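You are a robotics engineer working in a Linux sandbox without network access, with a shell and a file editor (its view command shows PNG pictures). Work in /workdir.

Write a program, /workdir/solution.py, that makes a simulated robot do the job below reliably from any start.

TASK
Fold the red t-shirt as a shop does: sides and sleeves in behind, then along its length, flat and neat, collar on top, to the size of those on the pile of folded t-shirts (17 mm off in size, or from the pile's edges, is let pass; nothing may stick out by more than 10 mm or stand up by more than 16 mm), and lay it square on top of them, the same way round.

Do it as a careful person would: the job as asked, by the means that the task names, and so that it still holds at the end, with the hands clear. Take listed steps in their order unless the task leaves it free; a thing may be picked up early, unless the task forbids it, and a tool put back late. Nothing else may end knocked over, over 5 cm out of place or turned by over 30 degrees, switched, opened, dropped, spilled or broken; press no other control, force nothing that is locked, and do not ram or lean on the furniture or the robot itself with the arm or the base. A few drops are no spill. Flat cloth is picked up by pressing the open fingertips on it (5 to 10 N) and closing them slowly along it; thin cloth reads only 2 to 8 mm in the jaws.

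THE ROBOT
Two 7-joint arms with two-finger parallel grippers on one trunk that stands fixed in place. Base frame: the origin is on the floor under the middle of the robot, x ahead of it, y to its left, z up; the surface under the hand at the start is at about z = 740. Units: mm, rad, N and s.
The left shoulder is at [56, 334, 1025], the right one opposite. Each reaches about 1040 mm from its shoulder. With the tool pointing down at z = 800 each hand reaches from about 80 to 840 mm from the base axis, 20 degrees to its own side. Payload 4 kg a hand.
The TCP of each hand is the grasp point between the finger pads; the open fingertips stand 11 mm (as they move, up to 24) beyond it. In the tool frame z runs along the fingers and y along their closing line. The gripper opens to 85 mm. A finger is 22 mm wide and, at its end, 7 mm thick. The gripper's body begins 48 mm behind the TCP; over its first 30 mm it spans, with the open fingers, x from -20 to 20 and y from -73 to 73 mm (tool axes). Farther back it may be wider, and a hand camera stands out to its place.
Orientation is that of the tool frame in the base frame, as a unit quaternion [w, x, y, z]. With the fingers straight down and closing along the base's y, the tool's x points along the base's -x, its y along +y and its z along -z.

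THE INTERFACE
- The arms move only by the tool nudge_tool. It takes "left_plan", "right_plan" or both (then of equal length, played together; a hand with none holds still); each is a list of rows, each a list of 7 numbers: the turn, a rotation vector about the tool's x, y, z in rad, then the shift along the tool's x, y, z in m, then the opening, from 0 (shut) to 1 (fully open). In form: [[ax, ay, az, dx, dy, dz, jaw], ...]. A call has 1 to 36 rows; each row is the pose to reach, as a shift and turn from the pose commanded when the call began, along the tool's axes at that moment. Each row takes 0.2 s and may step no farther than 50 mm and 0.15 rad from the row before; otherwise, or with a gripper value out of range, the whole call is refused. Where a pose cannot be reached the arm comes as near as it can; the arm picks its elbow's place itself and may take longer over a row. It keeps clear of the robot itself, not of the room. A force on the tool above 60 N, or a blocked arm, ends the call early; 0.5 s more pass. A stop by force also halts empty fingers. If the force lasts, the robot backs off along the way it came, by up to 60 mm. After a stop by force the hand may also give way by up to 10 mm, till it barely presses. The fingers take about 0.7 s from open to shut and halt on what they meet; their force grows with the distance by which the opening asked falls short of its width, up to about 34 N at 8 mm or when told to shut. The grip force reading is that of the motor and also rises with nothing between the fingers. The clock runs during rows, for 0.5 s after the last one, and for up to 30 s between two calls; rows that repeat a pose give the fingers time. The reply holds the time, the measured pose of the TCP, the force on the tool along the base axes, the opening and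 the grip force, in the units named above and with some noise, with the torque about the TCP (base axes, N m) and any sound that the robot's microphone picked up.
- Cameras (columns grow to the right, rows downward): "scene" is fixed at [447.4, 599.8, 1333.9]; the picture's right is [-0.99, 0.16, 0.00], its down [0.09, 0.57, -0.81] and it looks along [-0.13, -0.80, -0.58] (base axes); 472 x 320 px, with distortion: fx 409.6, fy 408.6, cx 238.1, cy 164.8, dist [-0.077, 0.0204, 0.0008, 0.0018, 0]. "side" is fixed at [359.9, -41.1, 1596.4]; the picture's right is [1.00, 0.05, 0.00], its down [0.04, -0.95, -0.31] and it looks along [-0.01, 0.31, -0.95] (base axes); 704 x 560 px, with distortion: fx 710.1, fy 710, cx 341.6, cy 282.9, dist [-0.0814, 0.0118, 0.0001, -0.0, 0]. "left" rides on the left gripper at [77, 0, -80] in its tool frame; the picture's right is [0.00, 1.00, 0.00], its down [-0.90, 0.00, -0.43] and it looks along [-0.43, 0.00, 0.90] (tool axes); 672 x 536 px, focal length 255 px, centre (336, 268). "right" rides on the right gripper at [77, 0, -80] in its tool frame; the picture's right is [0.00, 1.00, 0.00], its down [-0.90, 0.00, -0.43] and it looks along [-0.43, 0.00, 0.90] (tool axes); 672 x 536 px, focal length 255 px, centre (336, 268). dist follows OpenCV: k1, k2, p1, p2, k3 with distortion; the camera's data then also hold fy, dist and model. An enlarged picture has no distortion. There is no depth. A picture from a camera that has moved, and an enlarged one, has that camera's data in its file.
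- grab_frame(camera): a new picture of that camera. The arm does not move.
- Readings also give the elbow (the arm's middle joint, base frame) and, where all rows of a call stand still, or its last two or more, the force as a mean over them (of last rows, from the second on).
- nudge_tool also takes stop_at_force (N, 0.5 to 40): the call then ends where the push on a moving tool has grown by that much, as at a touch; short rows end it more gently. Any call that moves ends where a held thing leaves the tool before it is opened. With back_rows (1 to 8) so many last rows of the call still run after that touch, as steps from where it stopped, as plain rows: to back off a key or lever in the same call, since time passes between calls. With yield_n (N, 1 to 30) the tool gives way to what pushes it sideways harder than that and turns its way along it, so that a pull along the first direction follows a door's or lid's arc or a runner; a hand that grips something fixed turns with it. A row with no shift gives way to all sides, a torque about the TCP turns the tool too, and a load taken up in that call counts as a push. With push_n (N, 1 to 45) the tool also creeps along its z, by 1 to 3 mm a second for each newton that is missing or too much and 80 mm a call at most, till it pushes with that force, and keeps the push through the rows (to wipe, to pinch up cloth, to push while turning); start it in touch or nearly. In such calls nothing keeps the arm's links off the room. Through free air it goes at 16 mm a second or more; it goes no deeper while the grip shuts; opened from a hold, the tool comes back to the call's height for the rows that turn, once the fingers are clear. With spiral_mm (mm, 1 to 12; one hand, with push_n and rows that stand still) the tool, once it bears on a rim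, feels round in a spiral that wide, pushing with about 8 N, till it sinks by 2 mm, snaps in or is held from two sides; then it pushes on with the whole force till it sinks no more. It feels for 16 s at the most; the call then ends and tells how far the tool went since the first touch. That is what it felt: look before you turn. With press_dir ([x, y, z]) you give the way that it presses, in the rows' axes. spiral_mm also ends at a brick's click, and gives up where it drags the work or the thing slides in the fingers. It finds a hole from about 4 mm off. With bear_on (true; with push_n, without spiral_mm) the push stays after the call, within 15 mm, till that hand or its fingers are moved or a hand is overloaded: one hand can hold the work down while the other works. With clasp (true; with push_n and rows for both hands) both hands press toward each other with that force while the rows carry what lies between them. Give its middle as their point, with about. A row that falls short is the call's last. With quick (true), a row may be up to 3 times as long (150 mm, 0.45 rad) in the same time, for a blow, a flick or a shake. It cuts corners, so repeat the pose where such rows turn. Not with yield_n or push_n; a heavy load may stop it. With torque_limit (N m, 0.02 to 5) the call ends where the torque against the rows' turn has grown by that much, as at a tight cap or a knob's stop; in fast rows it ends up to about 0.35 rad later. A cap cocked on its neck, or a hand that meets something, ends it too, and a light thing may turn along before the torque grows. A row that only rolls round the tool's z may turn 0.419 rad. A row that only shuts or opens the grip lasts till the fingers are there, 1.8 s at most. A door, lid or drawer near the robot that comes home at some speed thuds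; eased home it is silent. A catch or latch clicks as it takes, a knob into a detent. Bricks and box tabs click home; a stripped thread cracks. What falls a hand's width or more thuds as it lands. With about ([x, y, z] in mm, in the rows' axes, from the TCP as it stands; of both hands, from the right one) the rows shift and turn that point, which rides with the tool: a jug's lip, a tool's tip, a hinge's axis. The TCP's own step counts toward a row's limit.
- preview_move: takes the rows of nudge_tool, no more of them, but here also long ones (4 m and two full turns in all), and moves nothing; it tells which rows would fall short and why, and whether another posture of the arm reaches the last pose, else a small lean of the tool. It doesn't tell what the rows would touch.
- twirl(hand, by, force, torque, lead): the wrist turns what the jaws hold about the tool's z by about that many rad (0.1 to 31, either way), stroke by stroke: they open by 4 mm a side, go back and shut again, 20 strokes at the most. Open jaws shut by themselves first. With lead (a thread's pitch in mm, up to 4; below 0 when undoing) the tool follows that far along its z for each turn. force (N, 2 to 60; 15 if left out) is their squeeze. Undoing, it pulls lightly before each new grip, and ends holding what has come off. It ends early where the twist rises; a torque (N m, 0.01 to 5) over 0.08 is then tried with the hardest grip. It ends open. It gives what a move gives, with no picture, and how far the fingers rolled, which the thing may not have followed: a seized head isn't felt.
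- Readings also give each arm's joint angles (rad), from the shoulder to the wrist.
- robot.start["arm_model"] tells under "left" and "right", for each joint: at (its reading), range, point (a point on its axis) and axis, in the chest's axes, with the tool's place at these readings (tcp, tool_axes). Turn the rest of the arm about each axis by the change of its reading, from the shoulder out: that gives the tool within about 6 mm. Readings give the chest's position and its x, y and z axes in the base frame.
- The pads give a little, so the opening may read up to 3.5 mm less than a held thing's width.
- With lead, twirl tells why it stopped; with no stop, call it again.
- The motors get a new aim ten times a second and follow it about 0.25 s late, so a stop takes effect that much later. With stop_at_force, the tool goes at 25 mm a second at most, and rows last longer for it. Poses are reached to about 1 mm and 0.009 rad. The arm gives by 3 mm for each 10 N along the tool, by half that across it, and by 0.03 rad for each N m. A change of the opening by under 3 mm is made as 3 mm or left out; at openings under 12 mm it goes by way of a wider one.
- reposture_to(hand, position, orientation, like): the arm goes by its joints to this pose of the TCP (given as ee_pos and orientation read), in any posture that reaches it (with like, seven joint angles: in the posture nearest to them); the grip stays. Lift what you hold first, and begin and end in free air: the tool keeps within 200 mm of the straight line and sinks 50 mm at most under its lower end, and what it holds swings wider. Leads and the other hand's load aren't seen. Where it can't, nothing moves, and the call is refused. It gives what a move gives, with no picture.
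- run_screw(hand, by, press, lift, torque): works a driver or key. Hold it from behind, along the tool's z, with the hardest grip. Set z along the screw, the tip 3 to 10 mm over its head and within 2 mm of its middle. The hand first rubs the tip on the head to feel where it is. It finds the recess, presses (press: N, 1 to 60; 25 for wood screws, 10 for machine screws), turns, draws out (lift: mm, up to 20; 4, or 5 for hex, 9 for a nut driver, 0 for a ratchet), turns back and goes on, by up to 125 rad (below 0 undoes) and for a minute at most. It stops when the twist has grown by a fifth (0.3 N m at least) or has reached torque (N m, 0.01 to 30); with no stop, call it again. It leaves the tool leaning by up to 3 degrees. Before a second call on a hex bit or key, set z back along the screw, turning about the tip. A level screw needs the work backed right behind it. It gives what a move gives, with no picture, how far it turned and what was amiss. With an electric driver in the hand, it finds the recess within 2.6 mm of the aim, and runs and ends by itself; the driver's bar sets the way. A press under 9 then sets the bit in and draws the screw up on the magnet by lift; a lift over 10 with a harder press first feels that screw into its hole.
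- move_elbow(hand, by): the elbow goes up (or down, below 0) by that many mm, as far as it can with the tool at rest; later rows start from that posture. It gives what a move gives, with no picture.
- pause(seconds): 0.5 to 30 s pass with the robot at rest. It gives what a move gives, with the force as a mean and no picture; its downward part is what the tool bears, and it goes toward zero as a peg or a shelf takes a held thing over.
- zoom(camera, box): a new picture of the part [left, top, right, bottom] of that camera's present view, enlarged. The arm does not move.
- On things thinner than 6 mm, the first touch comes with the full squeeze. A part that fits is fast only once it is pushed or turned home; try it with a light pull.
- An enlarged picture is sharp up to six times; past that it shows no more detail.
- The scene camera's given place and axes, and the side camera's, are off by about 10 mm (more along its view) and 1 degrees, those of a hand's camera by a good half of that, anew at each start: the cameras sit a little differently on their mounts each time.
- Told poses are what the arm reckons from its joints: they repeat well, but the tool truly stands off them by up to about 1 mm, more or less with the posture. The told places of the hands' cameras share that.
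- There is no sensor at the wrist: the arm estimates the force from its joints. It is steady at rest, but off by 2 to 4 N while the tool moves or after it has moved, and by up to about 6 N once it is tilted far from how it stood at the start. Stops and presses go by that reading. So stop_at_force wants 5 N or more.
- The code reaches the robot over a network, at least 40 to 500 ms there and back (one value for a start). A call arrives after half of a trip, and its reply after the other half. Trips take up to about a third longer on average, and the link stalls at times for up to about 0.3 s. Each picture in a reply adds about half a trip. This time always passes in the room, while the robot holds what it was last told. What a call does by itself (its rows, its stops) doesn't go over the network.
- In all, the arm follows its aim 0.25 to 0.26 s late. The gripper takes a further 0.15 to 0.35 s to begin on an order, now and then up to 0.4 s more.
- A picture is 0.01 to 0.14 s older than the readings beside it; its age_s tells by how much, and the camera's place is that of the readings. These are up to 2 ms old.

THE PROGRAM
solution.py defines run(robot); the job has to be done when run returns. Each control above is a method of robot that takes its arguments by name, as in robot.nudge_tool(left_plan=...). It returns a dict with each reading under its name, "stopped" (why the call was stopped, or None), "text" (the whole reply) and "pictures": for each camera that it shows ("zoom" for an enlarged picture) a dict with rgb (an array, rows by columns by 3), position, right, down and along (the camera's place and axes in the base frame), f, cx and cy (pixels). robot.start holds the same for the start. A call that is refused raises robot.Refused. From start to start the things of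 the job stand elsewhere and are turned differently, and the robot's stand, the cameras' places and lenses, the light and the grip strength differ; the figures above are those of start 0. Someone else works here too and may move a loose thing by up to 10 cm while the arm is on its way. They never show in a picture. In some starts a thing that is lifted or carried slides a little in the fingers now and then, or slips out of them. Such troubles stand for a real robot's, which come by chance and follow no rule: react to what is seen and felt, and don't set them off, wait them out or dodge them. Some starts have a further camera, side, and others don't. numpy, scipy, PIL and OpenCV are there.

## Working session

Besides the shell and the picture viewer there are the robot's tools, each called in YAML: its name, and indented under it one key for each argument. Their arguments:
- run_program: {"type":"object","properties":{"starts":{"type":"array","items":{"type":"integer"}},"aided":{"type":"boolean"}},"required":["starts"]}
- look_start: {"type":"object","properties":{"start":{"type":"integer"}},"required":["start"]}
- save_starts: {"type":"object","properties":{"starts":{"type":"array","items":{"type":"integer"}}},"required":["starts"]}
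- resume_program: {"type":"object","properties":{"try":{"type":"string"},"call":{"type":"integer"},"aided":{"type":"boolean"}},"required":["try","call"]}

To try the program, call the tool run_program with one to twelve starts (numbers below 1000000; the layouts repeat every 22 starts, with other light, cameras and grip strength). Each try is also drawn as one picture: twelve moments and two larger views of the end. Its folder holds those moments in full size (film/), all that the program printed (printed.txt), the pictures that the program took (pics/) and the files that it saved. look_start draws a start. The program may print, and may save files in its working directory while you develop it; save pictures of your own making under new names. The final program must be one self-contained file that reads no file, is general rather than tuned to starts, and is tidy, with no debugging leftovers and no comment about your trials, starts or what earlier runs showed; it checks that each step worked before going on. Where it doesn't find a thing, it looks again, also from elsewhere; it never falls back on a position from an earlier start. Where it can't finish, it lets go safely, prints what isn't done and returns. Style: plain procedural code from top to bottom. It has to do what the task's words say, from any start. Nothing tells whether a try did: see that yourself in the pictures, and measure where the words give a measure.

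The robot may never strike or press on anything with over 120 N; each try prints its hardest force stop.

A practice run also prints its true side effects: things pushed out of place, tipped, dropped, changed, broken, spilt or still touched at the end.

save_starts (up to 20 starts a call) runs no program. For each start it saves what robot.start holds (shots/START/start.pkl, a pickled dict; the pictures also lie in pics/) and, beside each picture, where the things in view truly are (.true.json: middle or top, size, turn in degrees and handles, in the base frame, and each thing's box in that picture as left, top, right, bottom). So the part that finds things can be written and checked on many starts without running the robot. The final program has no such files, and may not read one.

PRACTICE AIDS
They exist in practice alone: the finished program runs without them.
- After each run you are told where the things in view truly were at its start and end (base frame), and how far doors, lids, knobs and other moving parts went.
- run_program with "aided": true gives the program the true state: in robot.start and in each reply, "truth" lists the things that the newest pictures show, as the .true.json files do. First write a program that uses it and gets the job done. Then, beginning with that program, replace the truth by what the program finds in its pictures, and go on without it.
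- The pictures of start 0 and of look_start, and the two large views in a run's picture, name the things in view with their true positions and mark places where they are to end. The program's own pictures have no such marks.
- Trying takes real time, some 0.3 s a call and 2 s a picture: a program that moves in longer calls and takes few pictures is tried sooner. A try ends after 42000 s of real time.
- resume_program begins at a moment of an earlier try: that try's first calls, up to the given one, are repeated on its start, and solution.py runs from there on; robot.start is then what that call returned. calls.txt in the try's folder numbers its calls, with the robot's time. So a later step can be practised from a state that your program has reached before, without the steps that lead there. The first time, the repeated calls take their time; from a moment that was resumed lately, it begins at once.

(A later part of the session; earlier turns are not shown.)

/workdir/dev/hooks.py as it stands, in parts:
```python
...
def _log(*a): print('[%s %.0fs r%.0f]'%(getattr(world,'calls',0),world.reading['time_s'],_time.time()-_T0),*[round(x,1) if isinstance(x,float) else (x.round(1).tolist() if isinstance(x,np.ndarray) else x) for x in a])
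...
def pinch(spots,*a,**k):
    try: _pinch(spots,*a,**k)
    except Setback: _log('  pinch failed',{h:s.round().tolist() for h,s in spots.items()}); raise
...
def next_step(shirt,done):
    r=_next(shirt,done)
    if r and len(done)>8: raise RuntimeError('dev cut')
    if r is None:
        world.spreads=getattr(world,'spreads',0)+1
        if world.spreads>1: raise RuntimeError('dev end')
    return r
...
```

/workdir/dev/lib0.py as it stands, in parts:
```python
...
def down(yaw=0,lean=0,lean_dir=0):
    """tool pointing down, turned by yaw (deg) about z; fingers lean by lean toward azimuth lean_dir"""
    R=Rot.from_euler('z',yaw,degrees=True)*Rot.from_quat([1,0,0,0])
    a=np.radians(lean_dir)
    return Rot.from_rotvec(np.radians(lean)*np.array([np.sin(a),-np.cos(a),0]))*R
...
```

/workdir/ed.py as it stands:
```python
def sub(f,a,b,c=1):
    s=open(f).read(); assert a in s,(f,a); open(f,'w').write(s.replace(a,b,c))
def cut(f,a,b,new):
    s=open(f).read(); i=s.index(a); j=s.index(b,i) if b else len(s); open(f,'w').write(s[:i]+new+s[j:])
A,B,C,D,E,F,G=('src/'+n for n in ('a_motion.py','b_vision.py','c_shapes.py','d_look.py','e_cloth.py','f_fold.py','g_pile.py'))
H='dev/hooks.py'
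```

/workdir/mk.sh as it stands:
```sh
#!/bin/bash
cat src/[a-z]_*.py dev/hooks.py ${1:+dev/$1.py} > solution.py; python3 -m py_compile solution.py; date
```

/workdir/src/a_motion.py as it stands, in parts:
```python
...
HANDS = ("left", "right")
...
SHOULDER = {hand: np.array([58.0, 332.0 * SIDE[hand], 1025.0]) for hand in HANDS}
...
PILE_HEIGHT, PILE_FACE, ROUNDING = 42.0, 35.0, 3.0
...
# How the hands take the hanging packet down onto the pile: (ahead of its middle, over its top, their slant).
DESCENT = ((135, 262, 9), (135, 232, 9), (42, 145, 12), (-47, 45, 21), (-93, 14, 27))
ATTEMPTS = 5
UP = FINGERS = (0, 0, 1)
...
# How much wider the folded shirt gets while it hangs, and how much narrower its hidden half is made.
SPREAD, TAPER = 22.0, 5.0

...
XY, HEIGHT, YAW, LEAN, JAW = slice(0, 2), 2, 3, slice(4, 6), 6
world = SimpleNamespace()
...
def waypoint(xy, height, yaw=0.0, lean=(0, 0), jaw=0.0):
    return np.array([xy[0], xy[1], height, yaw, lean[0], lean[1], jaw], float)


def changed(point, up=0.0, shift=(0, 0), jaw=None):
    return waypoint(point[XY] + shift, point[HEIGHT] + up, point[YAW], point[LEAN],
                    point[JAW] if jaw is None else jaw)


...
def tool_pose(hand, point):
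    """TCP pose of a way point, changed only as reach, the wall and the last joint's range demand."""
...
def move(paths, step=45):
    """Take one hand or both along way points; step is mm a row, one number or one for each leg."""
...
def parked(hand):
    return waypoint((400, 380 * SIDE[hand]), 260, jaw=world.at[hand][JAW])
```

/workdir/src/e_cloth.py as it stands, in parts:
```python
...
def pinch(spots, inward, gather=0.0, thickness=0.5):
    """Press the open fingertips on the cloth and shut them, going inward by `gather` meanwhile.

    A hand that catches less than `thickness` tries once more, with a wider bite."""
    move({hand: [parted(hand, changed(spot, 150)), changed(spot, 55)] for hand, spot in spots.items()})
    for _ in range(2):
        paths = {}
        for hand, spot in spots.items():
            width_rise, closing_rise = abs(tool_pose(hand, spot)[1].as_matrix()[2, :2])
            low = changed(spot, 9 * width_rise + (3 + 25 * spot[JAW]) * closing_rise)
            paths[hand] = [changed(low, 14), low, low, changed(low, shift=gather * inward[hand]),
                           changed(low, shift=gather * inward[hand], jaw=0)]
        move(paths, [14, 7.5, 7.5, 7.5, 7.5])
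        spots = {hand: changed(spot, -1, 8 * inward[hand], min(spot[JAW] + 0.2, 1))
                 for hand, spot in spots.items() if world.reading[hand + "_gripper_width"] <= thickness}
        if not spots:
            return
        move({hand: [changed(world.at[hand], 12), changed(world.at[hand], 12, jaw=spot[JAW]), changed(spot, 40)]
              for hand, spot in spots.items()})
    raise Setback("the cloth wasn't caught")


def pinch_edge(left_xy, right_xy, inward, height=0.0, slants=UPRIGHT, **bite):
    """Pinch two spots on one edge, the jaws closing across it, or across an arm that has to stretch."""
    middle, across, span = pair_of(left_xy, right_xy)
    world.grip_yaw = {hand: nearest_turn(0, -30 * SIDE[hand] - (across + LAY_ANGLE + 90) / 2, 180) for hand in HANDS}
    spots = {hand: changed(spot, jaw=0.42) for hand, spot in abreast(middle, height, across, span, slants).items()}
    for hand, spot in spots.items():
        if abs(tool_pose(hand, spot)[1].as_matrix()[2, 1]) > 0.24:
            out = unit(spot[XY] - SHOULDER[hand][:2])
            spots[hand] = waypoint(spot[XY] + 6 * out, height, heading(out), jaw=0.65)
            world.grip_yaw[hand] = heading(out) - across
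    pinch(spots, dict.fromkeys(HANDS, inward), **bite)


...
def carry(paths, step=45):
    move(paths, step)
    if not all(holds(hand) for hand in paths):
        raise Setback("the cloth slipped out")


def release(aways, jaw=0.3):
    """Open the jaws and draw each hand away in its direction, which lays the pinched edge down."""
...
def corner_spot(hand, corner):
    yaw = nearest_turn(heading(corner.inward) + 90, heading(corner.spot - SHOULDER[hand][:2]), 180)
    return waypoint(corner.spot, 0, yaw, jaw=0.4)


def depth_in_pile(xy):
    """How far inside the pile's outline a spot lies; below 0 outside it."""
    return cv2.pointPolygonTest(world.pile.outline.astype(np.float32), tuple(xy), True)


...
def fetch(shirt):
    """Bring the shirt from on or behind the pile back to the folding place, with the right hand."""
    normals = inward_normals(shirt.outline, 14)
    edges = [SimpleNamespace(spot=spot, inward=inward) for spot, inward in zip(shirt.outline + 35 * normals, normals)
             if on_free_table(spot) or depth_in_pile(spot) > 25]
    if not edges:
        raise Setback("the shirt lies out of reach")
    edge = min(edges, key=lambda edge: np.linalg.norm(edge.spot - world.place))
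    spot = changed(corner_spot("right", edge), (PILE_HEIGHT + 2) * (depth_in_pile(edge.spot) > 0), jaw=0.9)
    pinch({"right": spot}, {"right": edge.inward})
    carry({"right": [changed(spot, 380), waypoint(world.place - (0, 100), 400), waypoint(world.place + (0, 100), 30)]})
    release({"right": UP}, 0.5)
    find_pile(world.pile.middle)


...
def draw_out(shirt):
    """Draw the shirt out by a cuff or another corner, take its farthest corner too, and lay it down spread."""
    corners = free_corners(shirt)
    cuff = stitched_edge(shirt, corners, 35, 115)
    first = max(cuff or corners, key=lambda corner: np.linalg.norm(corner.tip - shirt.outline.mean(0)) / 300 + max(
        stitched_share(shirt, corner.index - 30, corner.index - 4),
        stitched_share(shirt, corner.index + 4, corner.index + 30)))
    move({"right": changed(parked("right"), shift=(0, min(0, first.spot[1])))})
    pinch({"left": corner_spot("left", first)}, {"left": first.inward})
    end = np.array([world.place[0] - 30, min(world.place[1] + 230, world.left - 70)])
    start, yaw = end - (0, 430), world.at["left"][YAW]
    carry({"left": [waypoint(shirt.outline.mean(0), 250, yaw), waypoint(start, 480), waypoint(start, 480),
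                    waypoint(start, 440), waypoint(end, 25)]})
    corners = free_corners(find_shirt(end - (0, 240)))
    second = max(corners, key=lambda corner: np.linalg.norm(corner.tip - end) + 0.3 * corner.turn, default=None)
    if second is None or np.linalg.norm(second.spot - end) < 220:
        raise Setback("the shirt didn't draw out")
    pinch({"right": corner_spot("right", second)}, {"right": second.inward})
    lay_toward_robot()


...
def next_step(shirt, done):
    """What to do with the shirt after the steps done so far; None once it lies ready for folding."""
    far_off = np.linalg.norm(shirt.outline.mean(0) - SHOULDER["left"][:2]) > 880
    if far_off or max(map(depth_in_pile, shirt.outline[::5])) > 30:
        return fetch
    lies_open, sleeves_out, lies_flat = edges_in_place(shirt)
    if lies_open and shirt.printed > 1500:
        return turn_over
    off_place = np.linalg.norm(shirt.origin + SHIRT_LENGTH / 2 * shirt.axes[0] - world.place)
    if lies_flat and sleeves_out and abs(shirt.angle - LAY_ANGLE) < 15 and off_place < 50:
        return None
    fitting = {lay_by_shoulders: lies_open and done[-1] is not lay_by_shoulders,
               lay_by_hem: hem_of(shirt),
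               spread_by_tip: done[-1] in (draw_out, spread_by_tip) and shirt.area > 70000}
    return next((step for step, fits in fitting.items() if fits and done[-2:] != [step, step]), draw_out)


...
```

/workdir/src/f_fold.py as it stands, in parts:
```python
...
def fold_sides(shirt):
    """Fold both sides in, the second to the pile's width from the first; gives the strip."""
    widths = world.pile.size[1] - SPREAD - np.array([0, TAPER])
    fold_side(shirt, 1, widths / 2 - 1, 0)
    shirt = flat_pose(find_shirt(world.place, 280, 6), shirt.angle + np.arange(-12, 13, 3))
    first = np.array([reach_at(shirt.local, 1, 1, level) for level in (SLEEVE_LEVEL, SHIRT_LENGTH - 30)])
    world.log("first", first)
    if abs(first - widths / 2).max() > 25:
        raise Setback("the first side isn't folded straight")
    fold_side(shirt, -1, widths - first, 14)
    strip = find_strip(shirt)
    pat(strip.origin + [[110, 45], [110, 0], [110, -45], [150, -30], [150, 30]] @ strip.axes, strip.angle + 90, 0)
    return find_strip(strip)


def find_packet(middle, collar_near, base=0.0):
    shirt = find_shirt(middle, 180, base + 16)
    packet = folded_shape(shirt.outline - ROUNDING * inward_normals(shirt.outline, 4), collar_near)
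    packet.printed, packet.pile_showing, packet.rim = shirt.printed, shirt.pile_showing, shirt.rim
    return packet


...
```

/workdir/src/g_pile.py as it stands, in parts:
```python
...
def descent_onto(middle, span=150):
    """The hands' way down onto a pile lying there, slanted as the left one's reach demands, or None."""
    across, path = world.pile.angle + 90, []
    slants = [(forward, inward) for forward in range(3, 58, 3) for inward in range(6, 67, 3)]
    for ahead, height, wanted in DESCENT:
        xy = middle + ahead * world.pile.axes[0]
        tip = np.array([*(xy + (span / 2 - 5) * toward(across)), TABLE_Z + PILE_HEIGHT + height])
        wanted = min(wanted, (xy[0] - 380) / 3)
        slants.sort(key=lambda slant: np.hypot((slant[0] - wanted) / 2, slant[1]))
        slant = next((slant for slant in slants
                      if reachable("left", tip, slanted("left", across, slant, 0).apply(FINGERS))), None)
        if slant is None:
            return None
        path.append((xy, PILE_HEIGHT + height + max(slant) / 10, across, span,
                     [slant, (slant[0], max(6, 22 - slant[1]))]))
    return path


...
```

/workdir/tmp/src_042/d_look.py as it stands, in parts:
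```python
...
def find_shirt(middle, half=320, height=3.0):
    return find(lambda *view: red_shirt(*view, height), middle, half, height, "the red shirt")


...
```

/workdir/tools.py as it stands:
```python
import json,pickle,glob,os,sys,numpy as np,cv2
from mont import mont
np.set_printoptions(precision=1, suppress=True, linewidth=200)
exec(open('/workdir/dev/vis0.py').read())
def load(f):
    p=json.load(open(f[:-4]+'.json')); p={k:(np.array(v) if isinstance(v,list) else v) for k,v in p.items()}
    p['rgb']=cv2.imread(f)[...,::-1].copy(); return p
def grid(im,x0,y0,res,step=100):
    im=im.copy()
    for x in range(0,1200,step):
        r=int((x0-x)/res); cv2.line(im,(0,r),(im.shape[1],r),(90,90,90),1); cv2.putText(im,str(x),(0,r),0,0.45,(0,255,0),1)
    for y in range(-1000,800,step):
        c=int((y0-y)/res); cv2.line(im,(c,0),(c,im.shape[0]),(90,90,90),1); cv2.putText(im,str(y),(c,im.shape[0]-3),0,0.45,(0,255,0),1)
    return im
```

View /workdir/tmp/m1.jpg

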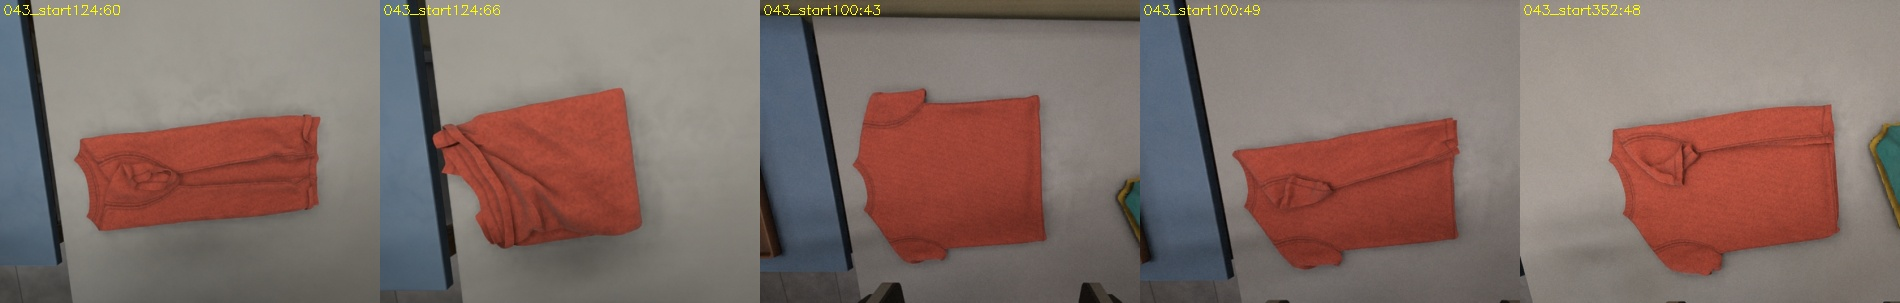

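View /workdir/tmp/m.jpg

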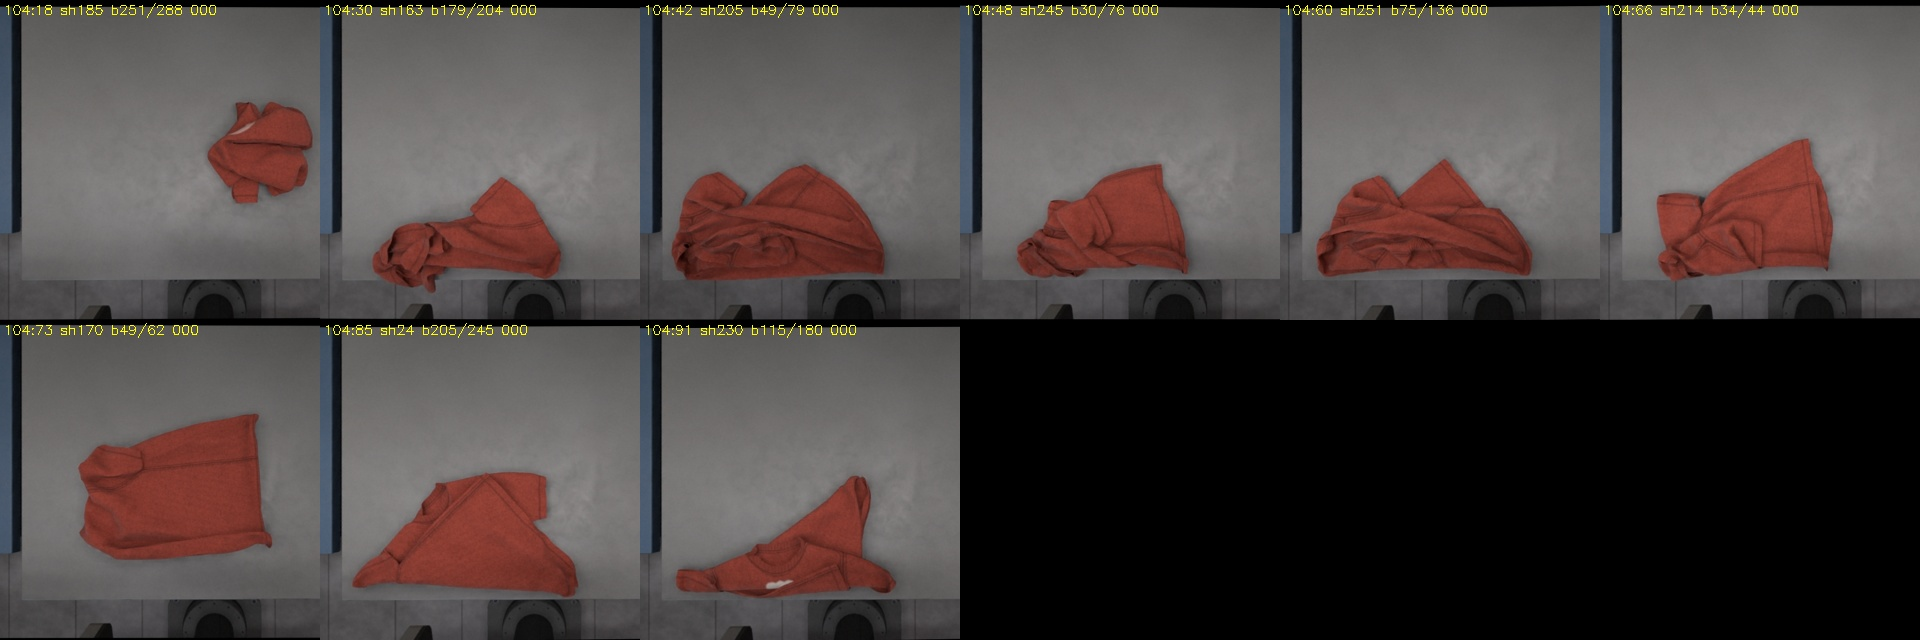

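```bash
cd /workdir && ls -t dev | head; cat dev/$(ls -t dev | grep -v -e hooks -e json | head -1) | head -30; cat > tmp/e.py <<'EOF'
from ed import *
cut(E,'''    for hand, spot in spots.items():
        if abs(tool_pose(hand, spot)[1].as_matrix()[2, 1]) > 0.24''','''    pinch(spots, dict.fromkeys(HANDS, inward), **bite)''','''    for hand, spot in spots.items():
        def closing_rise(turn):
            return abs(tool_pose(hand, waypoint(spot[XY], height, spot[YAW] + turn, spot[LEAN]))[1].as_matrix()[2, 1])

        turn = next(turn for turn in sorted(range(-90, 91, 3), key=abs) if closing_rise(turn) < 0.2)
        spot[YAW] += turn
        world.grip_yaw[hand] += turn
''')
sub(E,'''"""Pinch two spots on one edge, the jaws closing across it, or across an arm that has to stretch."""''',
'''"""Pinch two spots on one edge, the jaws closing as squarely across it as leaves both fingertips down."""''')
sub(E,'''    move({"right": changed(parked("right"), shift=(0, min(0, first.spot[1])))})
    pinch({"left": corner_spot("left", first)}, {"left": first.inward})
    end = np.array([world.place[0] - 30, min(world.place[1] + 230, world.left - 70)])
    start, yaw = end - (0, 430), world.at["left"][YAW]
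    carry({"left": [waypoint(shirt.outline.mean(0), 250, yaw), waypoint''','''    end = np.array([world.place[0] - 30, min(world.place[1] + 230, world.left - 70)])
    start, spot = end - (0, 430), corner_spot("left", first)
    move({"right": changed(parked("right"), shift=(0, min(0, first.spot[1], start[1] + 100)))})
    pinch({"left": spot}, {"left": first.inward})
    carry({"left": [waypoint(shirt.outline.mean(0), 250, spot[YAW]), waypoint''')
sub(E,'''max(map(depth_in_pile, shirt.outline[::5])) > 30''','''max(map(depth_in_pile, [middle, *shirt.outline[::5]])) > 30''')
sub(E,'''    far_off = np.linalg.norm(shirt.outline.mean(0) - SHOULDER''','''    middle = shirt.outline.mean(0)
    far_off = np.linalg.norm(middle - SHOULDER''')
sub(A,'((135, 262, 9), (135, 232, 9), (42, 145, 12), (-47, 45, 21), (-93, 14, 27))','((140, 262, 9), (140, 232, 9), (47, 145, 12), (-42, 45, 21), (-87, 14, 27))')
sub(G,'xy = middle + ahead * world.pile.axes[0]','xy = middle + np.array([ahead, 4]) @ world.pile.axes')
sub(F,'base + 16)','base + 20)')
sub(F,'widths / 2).max() > 25','widths / 2).max() > 21')
sub(A,'= 22.0, 5.0','= 23.0, 4.0')
EOF
python3 tmp/e.py
```

```text
hooks.py
s2.py
_r.py
g1.py
resume_t.py
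piles.json
f4.py
f3.py
f2.py
f1.py
_cc=camera_correction
def camera_correction(pictures,middle):
    _pk.dump(([{k:(v if k!='rgb' else np.array(v)) for k,v in p.items()} for p in pictures],middle),open('cal.pkl','wb')); return _cc(pictures,middle)
def fold_and_stack():
    p=look_down(world.pile.middle,170,PILE_HEIGHT); _pk.dump((dict(p),world.layout),open('pile.pkl','wb')); return 'dev'
```

```bash
cd /workdir && cut -c1-400 dev/_r.py | head -20; echo ----; cut -c1-300 dev/resume_t.py; ls *.py *.sh | tr '\n' ' '
```

```text
import base64 as _b64
def stereo(middle,h):
    for off in ((-40,70),(-40,-70)):
        move({"right": viewpoint(np.add(middle,off), 330, 0, 15)}); close_up(middle,160,h)
def run(robot):
    try:
        world.robot=_Spy(robot); world.reading=robot.start
        if 'left_ee_pos' not in robot.start: world.reading=robot.pause(seconds=0.5)
        W=_pk.loads(_b64.b64decode('gASV0a0AAAAAAAB9lChHQGzgAAAAAABLSH2UKIwFY2FsbHOUS0iMAmF0lH2UKIwEbGVmdJSMFm51bXB5Ll9jb3JlLm11bHRpYXJyYXmUjAxfcmVjb25zdHJ1Y3SUk5SMBW51bXB5lIwHbmRhcnJheZSTlEsAhZRDAWKUh5RSlChLAUsHhZRoCYwFZHR5cGWUk5SMAmY4lImIh5RSlChLA4wBPJROTk5K/////0r/////SwB0lGKJQzgAAAAAAAB5QAAAAAAAwHdAAAAAAABAcEAAAAAAAAAAAAAAAAAAAAAAAAAAAAAAAAAzMzMzMzPTP5R0lGKMBXJpZ2h0lGgIaAtLAIWUaA2HlFKUKEsBSweF
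        vars(world).update(w); world.calls=call
        world.robot.start=dict(robot.start,pictures={'right':dict(f=255.,cx=336.,cy=268.,rgb=np.zeros((536,672,3),np.uint8))})
        exp()
    except Exception: _tb.print_exc(file=_sys.stdout)
    print("\n"*3000)

def exp():
    packet=find_packet(world.place+(10,-125),-85)
    pile=world.pile
    carry_packet(packet)
----

import base64 as _b64
def stereo(middle,h):
    for off in ((-40,70),(-40,-70)):
        move({"right": viewpoint(np.add(middle,off), 330, 0, 15)}); close_up(middle,160,h)
def run(robot):
    try:
        world.robot=_Spy(robot); world.reading=robot.start
        if 'left_ee_pos' not in robot.start: world.reading=robot.pause(seconds=0.5)
        W=_pk.loads(_b64.b64decode('@STATE@')); call,w=W[min(W,key=lambda t:abs(t-world.reading['time_s']))]
        vars(world).update(w); world.calls=call
        world.robot.start=dict(robot.start,pictures={'right':dict(f=255.,cx=336.,cy=268.,rgb=np.zeros((536,672,3),np.uint8))})
        exp()
    except Exception: _tb.print_exc(file=_sys.stdout)
    print("\n"*3000)
cal.py dry.py ed.py fin.py hm.py l3.sh l4.sh last.sh last2.sh lf.py lg.sh mk.sh mont.py om.py ov.py pe.py pe2.py pk.py rs.py seq.py sm.py so.py solution.py sq.py t1.py t2.py t3.py t4.py t5.py t6.py tf.py tl.py tools.py tr.py 
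```

```bash
cd /workdir && cat rs.py
```

```text
# rs.py DEVFILE RUN:CALL... : build solution.py that resumes with the saved world and runs dev/DEVFILE.py's exp()
import sys,pickle,base64,os
W={}
for a in sys.argv[2:]:
    run,call=a.split(':'); call=int(call)
    t=[float(l.split()[1]) for l in open(f'runs/{run}/calls.txt') if l.split()[0]==str(call)][0]
    W[t]=(call,pickle.load(open(f'runs/{run}/world.pkl','rb'))[call])
src=open('dev/resume_t.py').read().replace('@STATE@',base64.b64encode(pickle.dumps(W)).decode())+'\n'+open(f'dev/{sys.argv[1]}.py').read()
open('dev/_r.py','w').write(src); os.system('./mk.sh _r')
```

```bash
cd /workdir && cat > dev/x1.py <<'EOF'
def exp():
    P=world.pile
    for loc,inw,h,jaw,g in (((20,55),(0,-1),-2,.42,0),((-40,-80),(0,1),-2,.42,5),((-105,40),(1,0),-2,.42,7)):
        e=SimpleNamespace(spot=P.middle+np.array(loc)@P.axes,inward=np.array(inw)@P.axes)
        spot=changed(corner_spot('right',e),PILE_HEIGHT+h,jaw=jaw)
        try:
            pinch({'right':spot},{'right':e.inward},g)
            at=world.at['right']
            for up in (15,50,90):
                move({'right':changed(at,up)},25); _log(up,world.reading['right_gripper_width'],world.reading['right_ft_force'])
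            move({'right':changed(at,15)},25); release({'right':UP},.42)
        except Setback as s: print(s)
    find_shirt(P.middle,180,60)
EOF
python3 rs.py x1 043_start107:92
```

```text
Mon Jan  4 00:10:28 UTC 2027
```

resume_program:
  try: "043_start107"
  call: 92
  aided: true

```text
start 107: the program ran to its end; ended at 385 s after 23 calls; force stops 0; side effects: none; picture: runs/044_start107/film.png
truly, at the start (base frame, mm): red t-shirt middle [548.0, -81.0, 762.0], its own corners (two of the hem, then the upper outer ends) [[498.0, -94.0, 745.0], [516.0, -83.0, 742.0], [593.0, -132.0, 741.0], [454.0, -14.0, 741.0]], the middle of its top edge [590.0, -30.0, 742.0], 23% lying open; folded teal t-shirt middle [566.0, -488.0, 771.0], turned -83.0 degrees; folded yellow t-shirt middle [578.0, -478.0, 750.0], turned -85.0 degrees
truly, at the end (base frame, mm): red t-shirt middle [529.0, -506.0, 795.0], its own corners (two of the hem, then the upper outer ends) [[615.0, -454.0, 787.0], [614.0, -590.0, 764.0], [545.0, -547.0, 794.0], [561.0, -459.0, 792.0]], the middle of its top edge [632.0, -487.0, 783.0], 26% lying open; folded teal t-shirt middle [566.0, -488.0, 771.0], turned -83.0 degrees; folded yellow t-shirt middle [578.0, -478.0, 750.0], turned -85.0 degrees
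```

```bash
cd /workdir; grep -v '^$' runs/044_start107/printed.txt | cut -c1-220
```

```text
[94 341s r1373]   pinch ('r', [576.0, -431.0], 3.7, 16.0)
[95 343s r1393] 15 3.7 [3.4, -1.4, 9.2]
[96 344s r1411] 50 3.7 [0.2, 0.2, 0.7]
[97 346s r1426] 90 3.7 [0.7, -0.7, 0.4]
[101 356s r1497]   pinch ('r', [536.0, -574.0], 3.7, 17.1)
[102 357s r1516] 15 3.7 [1.2, 3.0, 7.4]
[103 358s r1532] 50 3.7 [-0.3, -3.0, 0.7]
[104 360s r1544] 90 3.7 [-1.3, -0.2, 1.6]
[108 371s r1627]   pinch ('r', [454.0, -464.0], 5.5, 18.0)
[109 373s r1660] 15 5.3 [0.6, -2.3, 7.9]
[110 375s r1700] 50 5.3 [0.4, 0.3, 1.0]
[111 377s r1725] 90 5.3 [-0.2, -1.3, 2.4]
[115 384s r1778]   truth [[615, -454, 787], [614, -590, 764], [545, -547, 794], [561, -459, 792]] [632.0, -487.0, 783.0] open 0.3 top 823.0 corners [[432, -437], [443, -596], [627, -597], [606, -391]]
```

```bash
cd /workdir && cat > tmp/e.py <<'EOF'
from ed import *
sub(E,'(PILE_HEIGHT + 2) * (depth_in_pile(edge.spot) > 0), jaw=0.9)','(PILE_HEIGHT + 1) * (depth_in_pile(edge.spot) > 0))')
sub(H,'len(done)>8','len(done)>9')
EOF
python3 tmp/e.py; python3 dry.py 14 6 9 2>&1 | cut -c1-300; ./mk.sh
```

```text
6 [530. -10.] [[(30, 51), (18, 51), (24, 39), (21, 33), (21, 33)], None] {} {'look_down': 165, 'turn_over': 144, 'carry_packet': 165}
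9 [530.  48.] [('slide', array([-3., 80.])), [(57, 27), (57, 24), (42, 6), (21, 6), (27, 6)], None, ('slide', array([  3., -80.]))] {} {'look_down': 165, 'turn_over': 146, 'carry_packet': 154}
14 [ 530. -154.] [('slide', array([ 15., 280.])), [(57, 30), (57, 24), (42, 6), (21, 6), (18, 6)], None, ('slide', array([ -15., -280.]))] {} {'look_down': 165, 'turn_over': 151, 'carry_packet': 159}
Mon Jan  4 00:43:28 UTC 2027
```

run_program:
  starts: [124,146,168,116,119,121,125,130,131,133,144,150]
  aided: true

```text
start 124: the program ran to its end; ended at 525 s after 179 calls; force stops 0; side effects: tee pile was pushed out of place; picture: runs/045_start124/film.png
truly, at the start (base frame, mm): red t-shirt middle [494.0, -371.0, 762.0], its own corners (two of the hem, then the upper outer ends) [[443.0, -364.0, 745.0], [463.0, -360.0, 742.0], [515.0, -436.0, 741.0], [434.0, -273.0, 741.0]], the middle of its top edge [552.0, -342.0, 742.0], 23% lying open; folded teal t-shirt middle [497.0, -727.0, 771.0], turned -115.0 degrees; folded yellow t-shirt middle [506.0, -722.0, 750.0], turned -118.0 degrees
truly, at the end (base frame, mm): red t-shirt middle [475.0, -435.0, 791.0], its own corners (two of the hem, then the upper outer ends) [[577.0, -425.0, 786.0], [535.0, -549.0, 793.0], [471.0, -477.0, 789.0], [531.0, -469.0, 800.0]], the middle of its top edge [563.0, -458.0, 793.0], 25% lying open

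start 146: the program ran to its end; ended at 459 s after 175 calls; force stops 0; side effects: tee pile was pushed out of place; picture: runs/045_start146/film.png
truly, at the start (base frame, mm): red t-shirt middle [494.0, -371.0, 762.0], its own corners (two of the hem, then the upper outer ends) [[442.0, -364.0, 745.0], [463.0, -360.0, 742.0], [515.0, -437.0, 741.0], [434.0, -273.0, 741.0]], the middle of its top edge [552.0, -342.0, 742.0], 23% lying open; folded teal t-shirt middle [497.0, -727.0, 771.0], turned -115.0 degrees; folded yellow t-shirt middle [506.0, -722.0, 750.0], turned -118.0 degrees
truly, at the end (base frame, mm): red t-shirt middle [552.0, -433.0, 791.0], its own corners (two of the hem, then the upper outer ends) [[689.0, -438.0, 753.0], [607.0, -525.0, 791.0], [560.0, -418.0, 794.0], [573.0, -450.0, 795.0]], the middle of its top edge [644.0, -445.0, 787.0], 27% lying open; folded teal t-shirt middle [522.0, -464.0, 771.0], turned -113.0 degrees

start 168: the program ran to its end; ended at 628 s after 180 calls; force stops 0; side effects: tee pile was pushed out of place; picture: runs/045_start168/film.png
truly, at the start (base frame, mm): red t-shirt middle [494.0, -371.0, 762.0], its own corners (two of the hem, then the upper outer ends) [[442.0, -364.0, 745.0], [463.0, -360.0, 742.0], [515.0, -437.0, 741.0], [434.0, -273.0, 741.0]], the middle of its top edge [552.0, -342.0, 742.0], 23% lying open; folded teal t-shirt middle [497.0, -727.0, 771.0], turned -115.0 degrees; folded yellow t-shirt middle [506.0, -722.0, 750.0], turned -118.0 degrees
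truly, at the end (base frame, mm): red t-shirt middle [411.0, -157.0, 746.0], its own corners (two of the hem, then the upper outer ends) [[616.0, -312.0, 742.0], [610.0, -2.0, 744.0], [306.0, 65.0, 753.0], [332.0, -394.0, 753.0]], the middle of its top edge [406.0, -152.0, 746.0], 72% lying open

start 116: the program ran to its end; ended at 471 s after 188 calls; force stops 0; side effects: none; picture: runs/045_start116/film.png
truly, at the start (base frame, mm): red t-shirt middle [564.0, -197.0, 762.0], its own corners (two of the hem, then the upper outer ends) [[512.0, -196.0, 745.0], [532.0, -190.0, 742.0], [593.0, -259.0, 741.0], [491.0, -107.0, 741.0]], the middle of its top edge [618.0, -160.0, 742.0], 23% lying open; folded teal t-shirt middle [529.0, -536.0, 771.0], turned -76.0 degrees; folded yellow t-shirt middle [539.0, -524.0, 750.0], turned -79.0 degrees
truly, at the end (base frame, mm): red t-shirt middle [525.0, -523.0, 795.0], its own corners (two of the hem, then the upper outer ends) [[592.0, -463.0, 786.0], [629.0, -581.0, 783.0], [551.0, -524.0, 787.0], [578.0, -499.0, 787.0]], the middle of its top edge [630.0, -470.0, 783.0], 28% lying open; folded teal t-shirt middle [529.0, -536.0, 771.0], turned -76.0 degrees

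start 119: the program ran to its end; ended at 490 s after 194 calls; force stops 0; side effects: none; picture: runs/045_start119/film.png
truly, at the start (base frame, mm): red t-shirt middle [454.0, -148.0, 762.0], its own corners (two of the hem, then the upper outer ends) [[404.0, -133.0, 745.0], [425.0, -133.0, 742.0], [465.0, -215.0, 741.0], [408.0, -42.0, 741.0]], the middle of its top edge [516.0, -127.0, 742.0], 23% lying open; folded teal t-shirt middle [580.0, -483.0, 771.0], turned -110.0 degrees; folded yellow t-shirt middle [589.0, -480.0, 750.0], turned -112.0 degrees
truly, at the end (base frame, mm): red t-shirt middle [566.0, -414.0, 793.0], its own corners (two of the hem, then the upper outer ends) [[662.0, -409.0, 787.0], [635.0, -501.0, 786.0], [579.0, -483.0, 792.0], [581.0, -415.0, 786.0]], the middle of its top edge [665.0, -406.0, 789.0], 27% lying open; folded teal t-shirt middle [577.0, -431.0, 771.0], turned -107.0 degrees

start 121: the program ran to its end; ended at 480 s after 189 calls; force stops 0; side effects: none; picture: runs/045_start121/film.png
truly, at the start (base frame, mm): red t-shirt middle [625.0, -94.0, 762.0], its own corners (two of the hem, then the upper outer ends) [[574.0, -109.0, 745.0], [592.0, -97.0, 742.0], [670.0, -145.0, 741.0], [529.0, -29.0, 741.0]], the middle of its top edge [666.0, -44.0, 742.0], 23% lying open
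truly, at the end (base frame, mm): red t-shirt middle [661.0, -407.0, 793.0], its own corners (two of the hem, then the upper outer ends) [[712.0, -358.0, 783.0], [766.0, -465.0, 783.0], [714.0, -402.0, 787.0], [705.0, -378.0, 791.0]], the middle of its top edge [752.0, -335.0, 783.0], 30% lying open

start 125: the program ran to its end; ended at 471 s after 188 calls; force stops 0; side effects: none; picture: runs/045_start125/film.png
truly, at the start (base frame, mm): red t-shirt middle [523.0, -53.0, 762.0], its own corners (two of the hem, then the upper outer ends) [[471.0, -54.0, 745.0], [491.0, -47.0, 742.0], [554.0, -114.0, 741.0], [448.0, 35.0, 741.0]], the middle of its top edge [576.0, -15.0, 742.0], 23% lying open; folded teal t-shirt middle [611.0, -383.0, 771.0], turned -68.0 degrees; folded yellow t-shirt middle [619.0, -375.0, 750.0], turned -71.0 degrees
truly, at the end (base frame, mm): red t-shirt middle [604.0, -342.0, 792.0], its own corners (two of the hem, then the upper outer ends) [[669.0, -314.0, 786.0], [711.0, -412.0, 783.0], [657.0, -423.0, 791.0], [617.0, -292.0, 802.0]], the middle of its top edge [617.0, -250.0, 745.0], 28% lying open

start 130: the program ran to its end; ended at 489 s after 192 calls; force stops 0; side effects: none; picture: runs/045_start130/film.png
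truly, at the start (base frame, mm): red t-shirt middle [562.0, 15.0, 762.0], its own corners (two of the hem, then the upper outer ends) [[513.0, -2.0, 745.0], [529.0, 10.0, 742.0], [610.0, -34.0, 741.0], [463.0, 74.0, 741.0]], the middle of its top edge [600.0, 68.0, 742.0], 23% lying open; folded teal t-shirt middle [526.0, -443.0, 771.0], turned -106.0 degrees; folded yellow t-shirt middle [536.0, -443.0, 750.0], turned -108.0 degrees
truly, at the end (base frame, mm): red t-shirt middle [518.0, -427.0, 795.0], its own corners (two of the hem, then the upper outer ends) [[620.0, -419.0, 788.0], [580.0, -542.0, 792.0], [508.0, -468.0, 798.0], [551.0, -408.0, 790.0]], the middle of its top edge [622.0, -444.0, 798.0], 28% lying open; folded teal t-shirt middle [527.0, -443.0, 771.0], turned -106.0 degrees

start 131: the program ran to its end; ended at 442 s after 187 calls; force stops 0; side effects: none; picture: runs/045_start131/film.png
truly, at the start (base frame, mm): red t-shirt middle [579.0, 23.0, 762.0], its own corners (two of the hem, then the upper outer ends) [[529.0, 36.0, 745.0], [549.0, 37.0, 742.0], [593.0, -44.0, 741.0], [529.0, 127.0, 741.0]], the middle of its top edge [640.0, 46.0, 742.0], 23% lying open; folded teal t-shirt middle [572.0, -369.0, 771.0], turned -81.0 degrees; folded yellow t-shirt middle [583.0, -358.0, 750.0], turned -84.0 degrees
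truly, at the end (base frame, mm): red t-shirt middle [566.0, -367.0, 795.0], its own corners (two of the hem, then the upper outer ends) [[647.0, -305.0, 787.0], [667.0, -425.0, 785.0], [580.0, -388.0, 796.0], [579.0, -357.0, 800.0]], the middle of its top edge [662.0, -325.0, 783.0], 28% lying open; folded teal t-shirt middle [572.0, -369.0, 771.0], turned -81.0 degrees

start 133: the program ran to its end; ended at 509 s after 198 calls; force stops 0; side effects: none; picture: runs/045_start133/film.png
truly, at the start (base frame, mm): red t-shirt middle [601.0, -105.0, 762.0], its own corners (two of the hem, then the upper outer ends) [[549.0, -112.0, 745.0], [567.0, -103.0, 742.0], [639.0, -161.0, 741.0], [515.0, -28.0, 741.0]], the middle of its top edge [648.0, -60.0, 742.0], 23% lying open; folded teal t-shirt middle [638.0, -524.0, 771.0], turned -69.0 degrees; folded yellow t-shirt middle [646.0, -516.0, 750.0], turned -71.0 degrees
truly, at the end (base frame, mm): red t-shirt middle [625.0, -520.0, 797.0], its own corners (two of the hem, then the upper outer ends) [[685.0, -453.0, 784.0], [738.0, -554.0, 786.0], [659.0, -544.0, 791.0], [657.0, -505.0, 794.0]], the middle of its top edge [712.0, -464.0, 790.0], 26% lying open

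start 144: the program ran to its end; ended at 507 s after 195 calls; force stops 0; side effects: none; picture: runs/045_start144/film.png
truly, at the start (base frame, mm): red t-shirt middle [518.0, -172.0, 762.0], its own corners (two of the hem, then the upper outer ends) [[467.0, -166.0, 745.0], [487.0, -162.0, 742.0], [540.0, -237.0, 741.0], [456.0, -75.0, 741.0]], the middle of its top edge [576.0, -141.0, 742.0], 23% lying open; folded teal t-shirt middle [465.0, -430.0, 771.0], turned -58.0 degrees; folded yellow t-shirt middle [470.0, -425.0, 750.0], turned -60.0 degrees
truly, at the end (base frame, mm): red t-shirt middle [459.0, -429.0, 794.0], its own corners (two of the hem, then the upper outer ends) [[505.0, -341.0, 788.0], [574.0, -469.0, 786.0], [506.0, -458.0, 789.0], [464.0, -384.0, 789.0]], the middle of its top edge [551.0, -357.0, 783.0], 29% lying open; folded teal t-shirt middle [465.0, -430.0, 771.0], turned -58.0 degrees

start 150: the program ran to its end; ended at 528 s after 202 calls; force stops 0; side effects: none; picture: runs/045_start150/film.png
truly, at the start (base frame, mm): red t-shirt middle [658.0, -118.0, 762.0], its own corners (two of the hem, then the upper outer ends) [[606.0, -125.0, 745.0], [625.0, -116.0, 742.0], [696.0, -175.0, 741.0], [571.0, -41.0, 741.0]], the middle of its top edge [705.0, -73.0, 742.0], 23% lying open; folded teal t-shirt middle [636.0, -457.0, 771.0], turned -79.0 degrees; folded yellow t-shirt middle [647.0, -445.0, 750.0], turned -82.0 degrees
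truly, at the end (base frame, mm): red t-shirt middle [634.0, -439.0, 795.0], its own corners (two of the hem, then the upper outer ends) [[705.0, -386.0, 783.0], [718.0, -483.0, 783.0], [687.0, -517.0, 793.0], [670.0, -370.0, 794.0]], the middle of its top edge [731.0, -382.0, 783.0], 28% lying open
```

```bash
cd /workdir; python3 sm.py '045*' | sed 's/<fetch> <the cloth slipped out>/Fs/g' | cut -c1-420; grep -A1 -h "fetch" runs/045*/printed.txt | grep pinch | cut -d')' -f1 | cut -d']' -f3 | tr '\n' ';'; grep -h -A3 fetch runs/045_start168/printed.txt | cut -c1-200; python3 so.py '045*'
```

```text
116: L6 v0 D20 H32 first47[91,90] strip57 176/171/170 P67[220,180]^779 P81[233,205]^812 w[169,198,197] vs[-115,-106][118,99]0 <relief 21110 22 30> <Not right yet: SETTLE it measures [233. 206.] mm,the pile [2> Fs Fs Fs Fs Fs <RuntimeError: dev cut>
119: L9 v0 D20 H32 first47[83,96] strip57 159/166/170 P63[216,175]^780 <slide_pile> P72[216,174]^780 P85[235,193]^810 w[170,186,190] vs[-139,-44][100,150]4 <relief 22084 20 26> <Not right yet: SETTLE None> Fs Fs Fs Fs Fs <RuntimeError: dev cut>
121: L11 v0 D18 H31 first44[81,86] strip54 166/168/171 P64[216,176]^783 P78[240,207]^815 w[165,198,201] vs[-122,-108][112,100]-3 <relief 25117 20 30> <Not right yet: SETTLE it doesn't lie square on the pile> Fs Fs Fs Fs Fs <RuntimeError: dev cut>
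124: L14 v0 D22 T34 H40 first55[84,84] strip65 167/167/174 P73[222,173]^803 <slide_pile> P81[221,173]^803 P94[229,198]^812 w[169,189,187] vs[-205,130][27,329]1 <relief 24041 22 32> <Not right yet: SETTLE None> Fs Fs Fs Fs Fs <RuntimeError: dev cut>
125: L15 v0 D18 H30 first43[78,85] strip53 171/167/168 P63[215,174]^782 P77[237,207]^813 w[164,193,206] vs[-117,-108][115,98]-2 <relief 24863 22 28> <Not right yet: SETTLE it doesn't lie square on the pile> Fs Fs Fs Fs Fs <RuntimeError: dev cut>
130: L20 v0 D20 H33 first48[82,82] strip58 172/172/172 P70[218,178]^779 P83[229,203]^812 w[175,190,197] vs[-116,-96][116,107]2 <relief 25373 18 26> <Not right yet: SETTLE None> Fs Fs Fs Fs Fs <RuntimeError: dev cut>
131: L21 v0 D18 H30 first45[80,83] strip55 177/175/174 P65[213,184]^777 P80[229,202]^813 w[178,199,200] vs[-117,-101][112,101]0 <relief 24257 18 28> <Not right yet: SETTLE None> Fs Fs Fs Fs Fs <RuntimeError: dev cut>
133: L1 v0 D18 T30 H38 first53[83,89] strip63 160/166/168 P75[218,170]^782 P89[225,190]^817 w[168,185,186] vs[-124,-93][102,97]1 <relief 20834 20 30> <Not right yet: SETTLE None> Fs Fs Fs Fs Fs <RuntimeError: dev cut>
144: L12 v0 D22 H34 first49[82,93] strip59 168/168/171 P71[218,176]^784 P86[240,201]^811 w[171,193,195] vs[-120,-95][122,105]1 <relief 14608 20 28> <Not right yet: SETTLE None> Fs Fs Fs Fs Fs <RuntimeError: dev cut>
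146: L14 v0 D22 H34 first49[83,84] strip59 166/167/167 P67[213,172]^807 <slide_pile> P77[213,172]^807 P90[223,193]^813 w[168,184,184] vs[-205,151][19,344]-0 <relief 19732 22 28> <Not right yet: SETTLE None> Fs Fs Fs Fs Fs <RuntimeError: dev cut>
150: L18 v0 D18 T30 H36 first51[81,90] strip61 163/162/167 P71[214,171]^783 P85[234,201]^814 w[166,192,193] vs[-115,-105][117,97]-1 <relief 22378 18 32> P93[234,202]^812 w[167,193,193] vs[-115,-106][117,97]-1 <relief 21927 18 30> <Not right yet: SETTLE a lower layer shows beside the top one> Fs Fs Fs Fs Fs <RuntimeError: dev cut>
168: L14 v0 D22 H35 first50[84,78] strip60 171/173/175 P68[220,182]^800 <slide_pile> P78[219,182]^800 <pinch failed {'left': [598,-158,-2,6,-7,6,0],'right': [451,-> <Not right yet: the cloth wasn't caught> D96 T108 T114 D122 T135 H143 X150 D159 T172 <RuntimeError: dev cut>
, 5.5, 9.2;, 7.2, 9.6;, 1.9, 12.8;, 3.6, 12.6;, 3.1, 12.5;, 3.6, 11.0;, 3.6, 10.5;, 5.7, 12.8;, 2.3, 8.4;, 4.0, 11.5;, 6.4, 7.0;, 2.0, 7.7;, 6.4, 9.4;, 6.8, 10.4;, 2.9, 4.5;, 4.8, 16.0;, 6.7, 15.8;, 3.1, 11.7;, 5.9, 13.8;, 7.3, 14.5;, 4.1, 8.2;, 4.3, 7.7;, 7.3, 12.2;, 1.6, 11.3;, 2.7, 16.2;, 4.8, 12.4;, 7.2, 11.1;, 4.8, 12.5;, 5.6, 10.4;, 2.8, 9.1;, 4.0, 9.3;, 2.4, 8.1;, 3.2, 12.2;, 2.0, 8.2;, 2.4, 6.1;, 3.9, 4.9;, 4.4, 9.7;, 3.6, 8.7;, 3.6, 8.8;, 4.7, 6.3;, 2.1, 11.3;, 6.1, 16.3;, 4.4, 12.4;, 4.8, 10.5;, 4.4, 9.6;, 6.4, 12.5;, 2.4, 13.0;, 4.3, 13.3;, 7.1, 11.8;, 6.0, 11.3;, 5.5, 7.5;, 8.1, 9.8;, 5.5, 9.1;, 4.4, 12.1;, 4.8, 11.1;
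```

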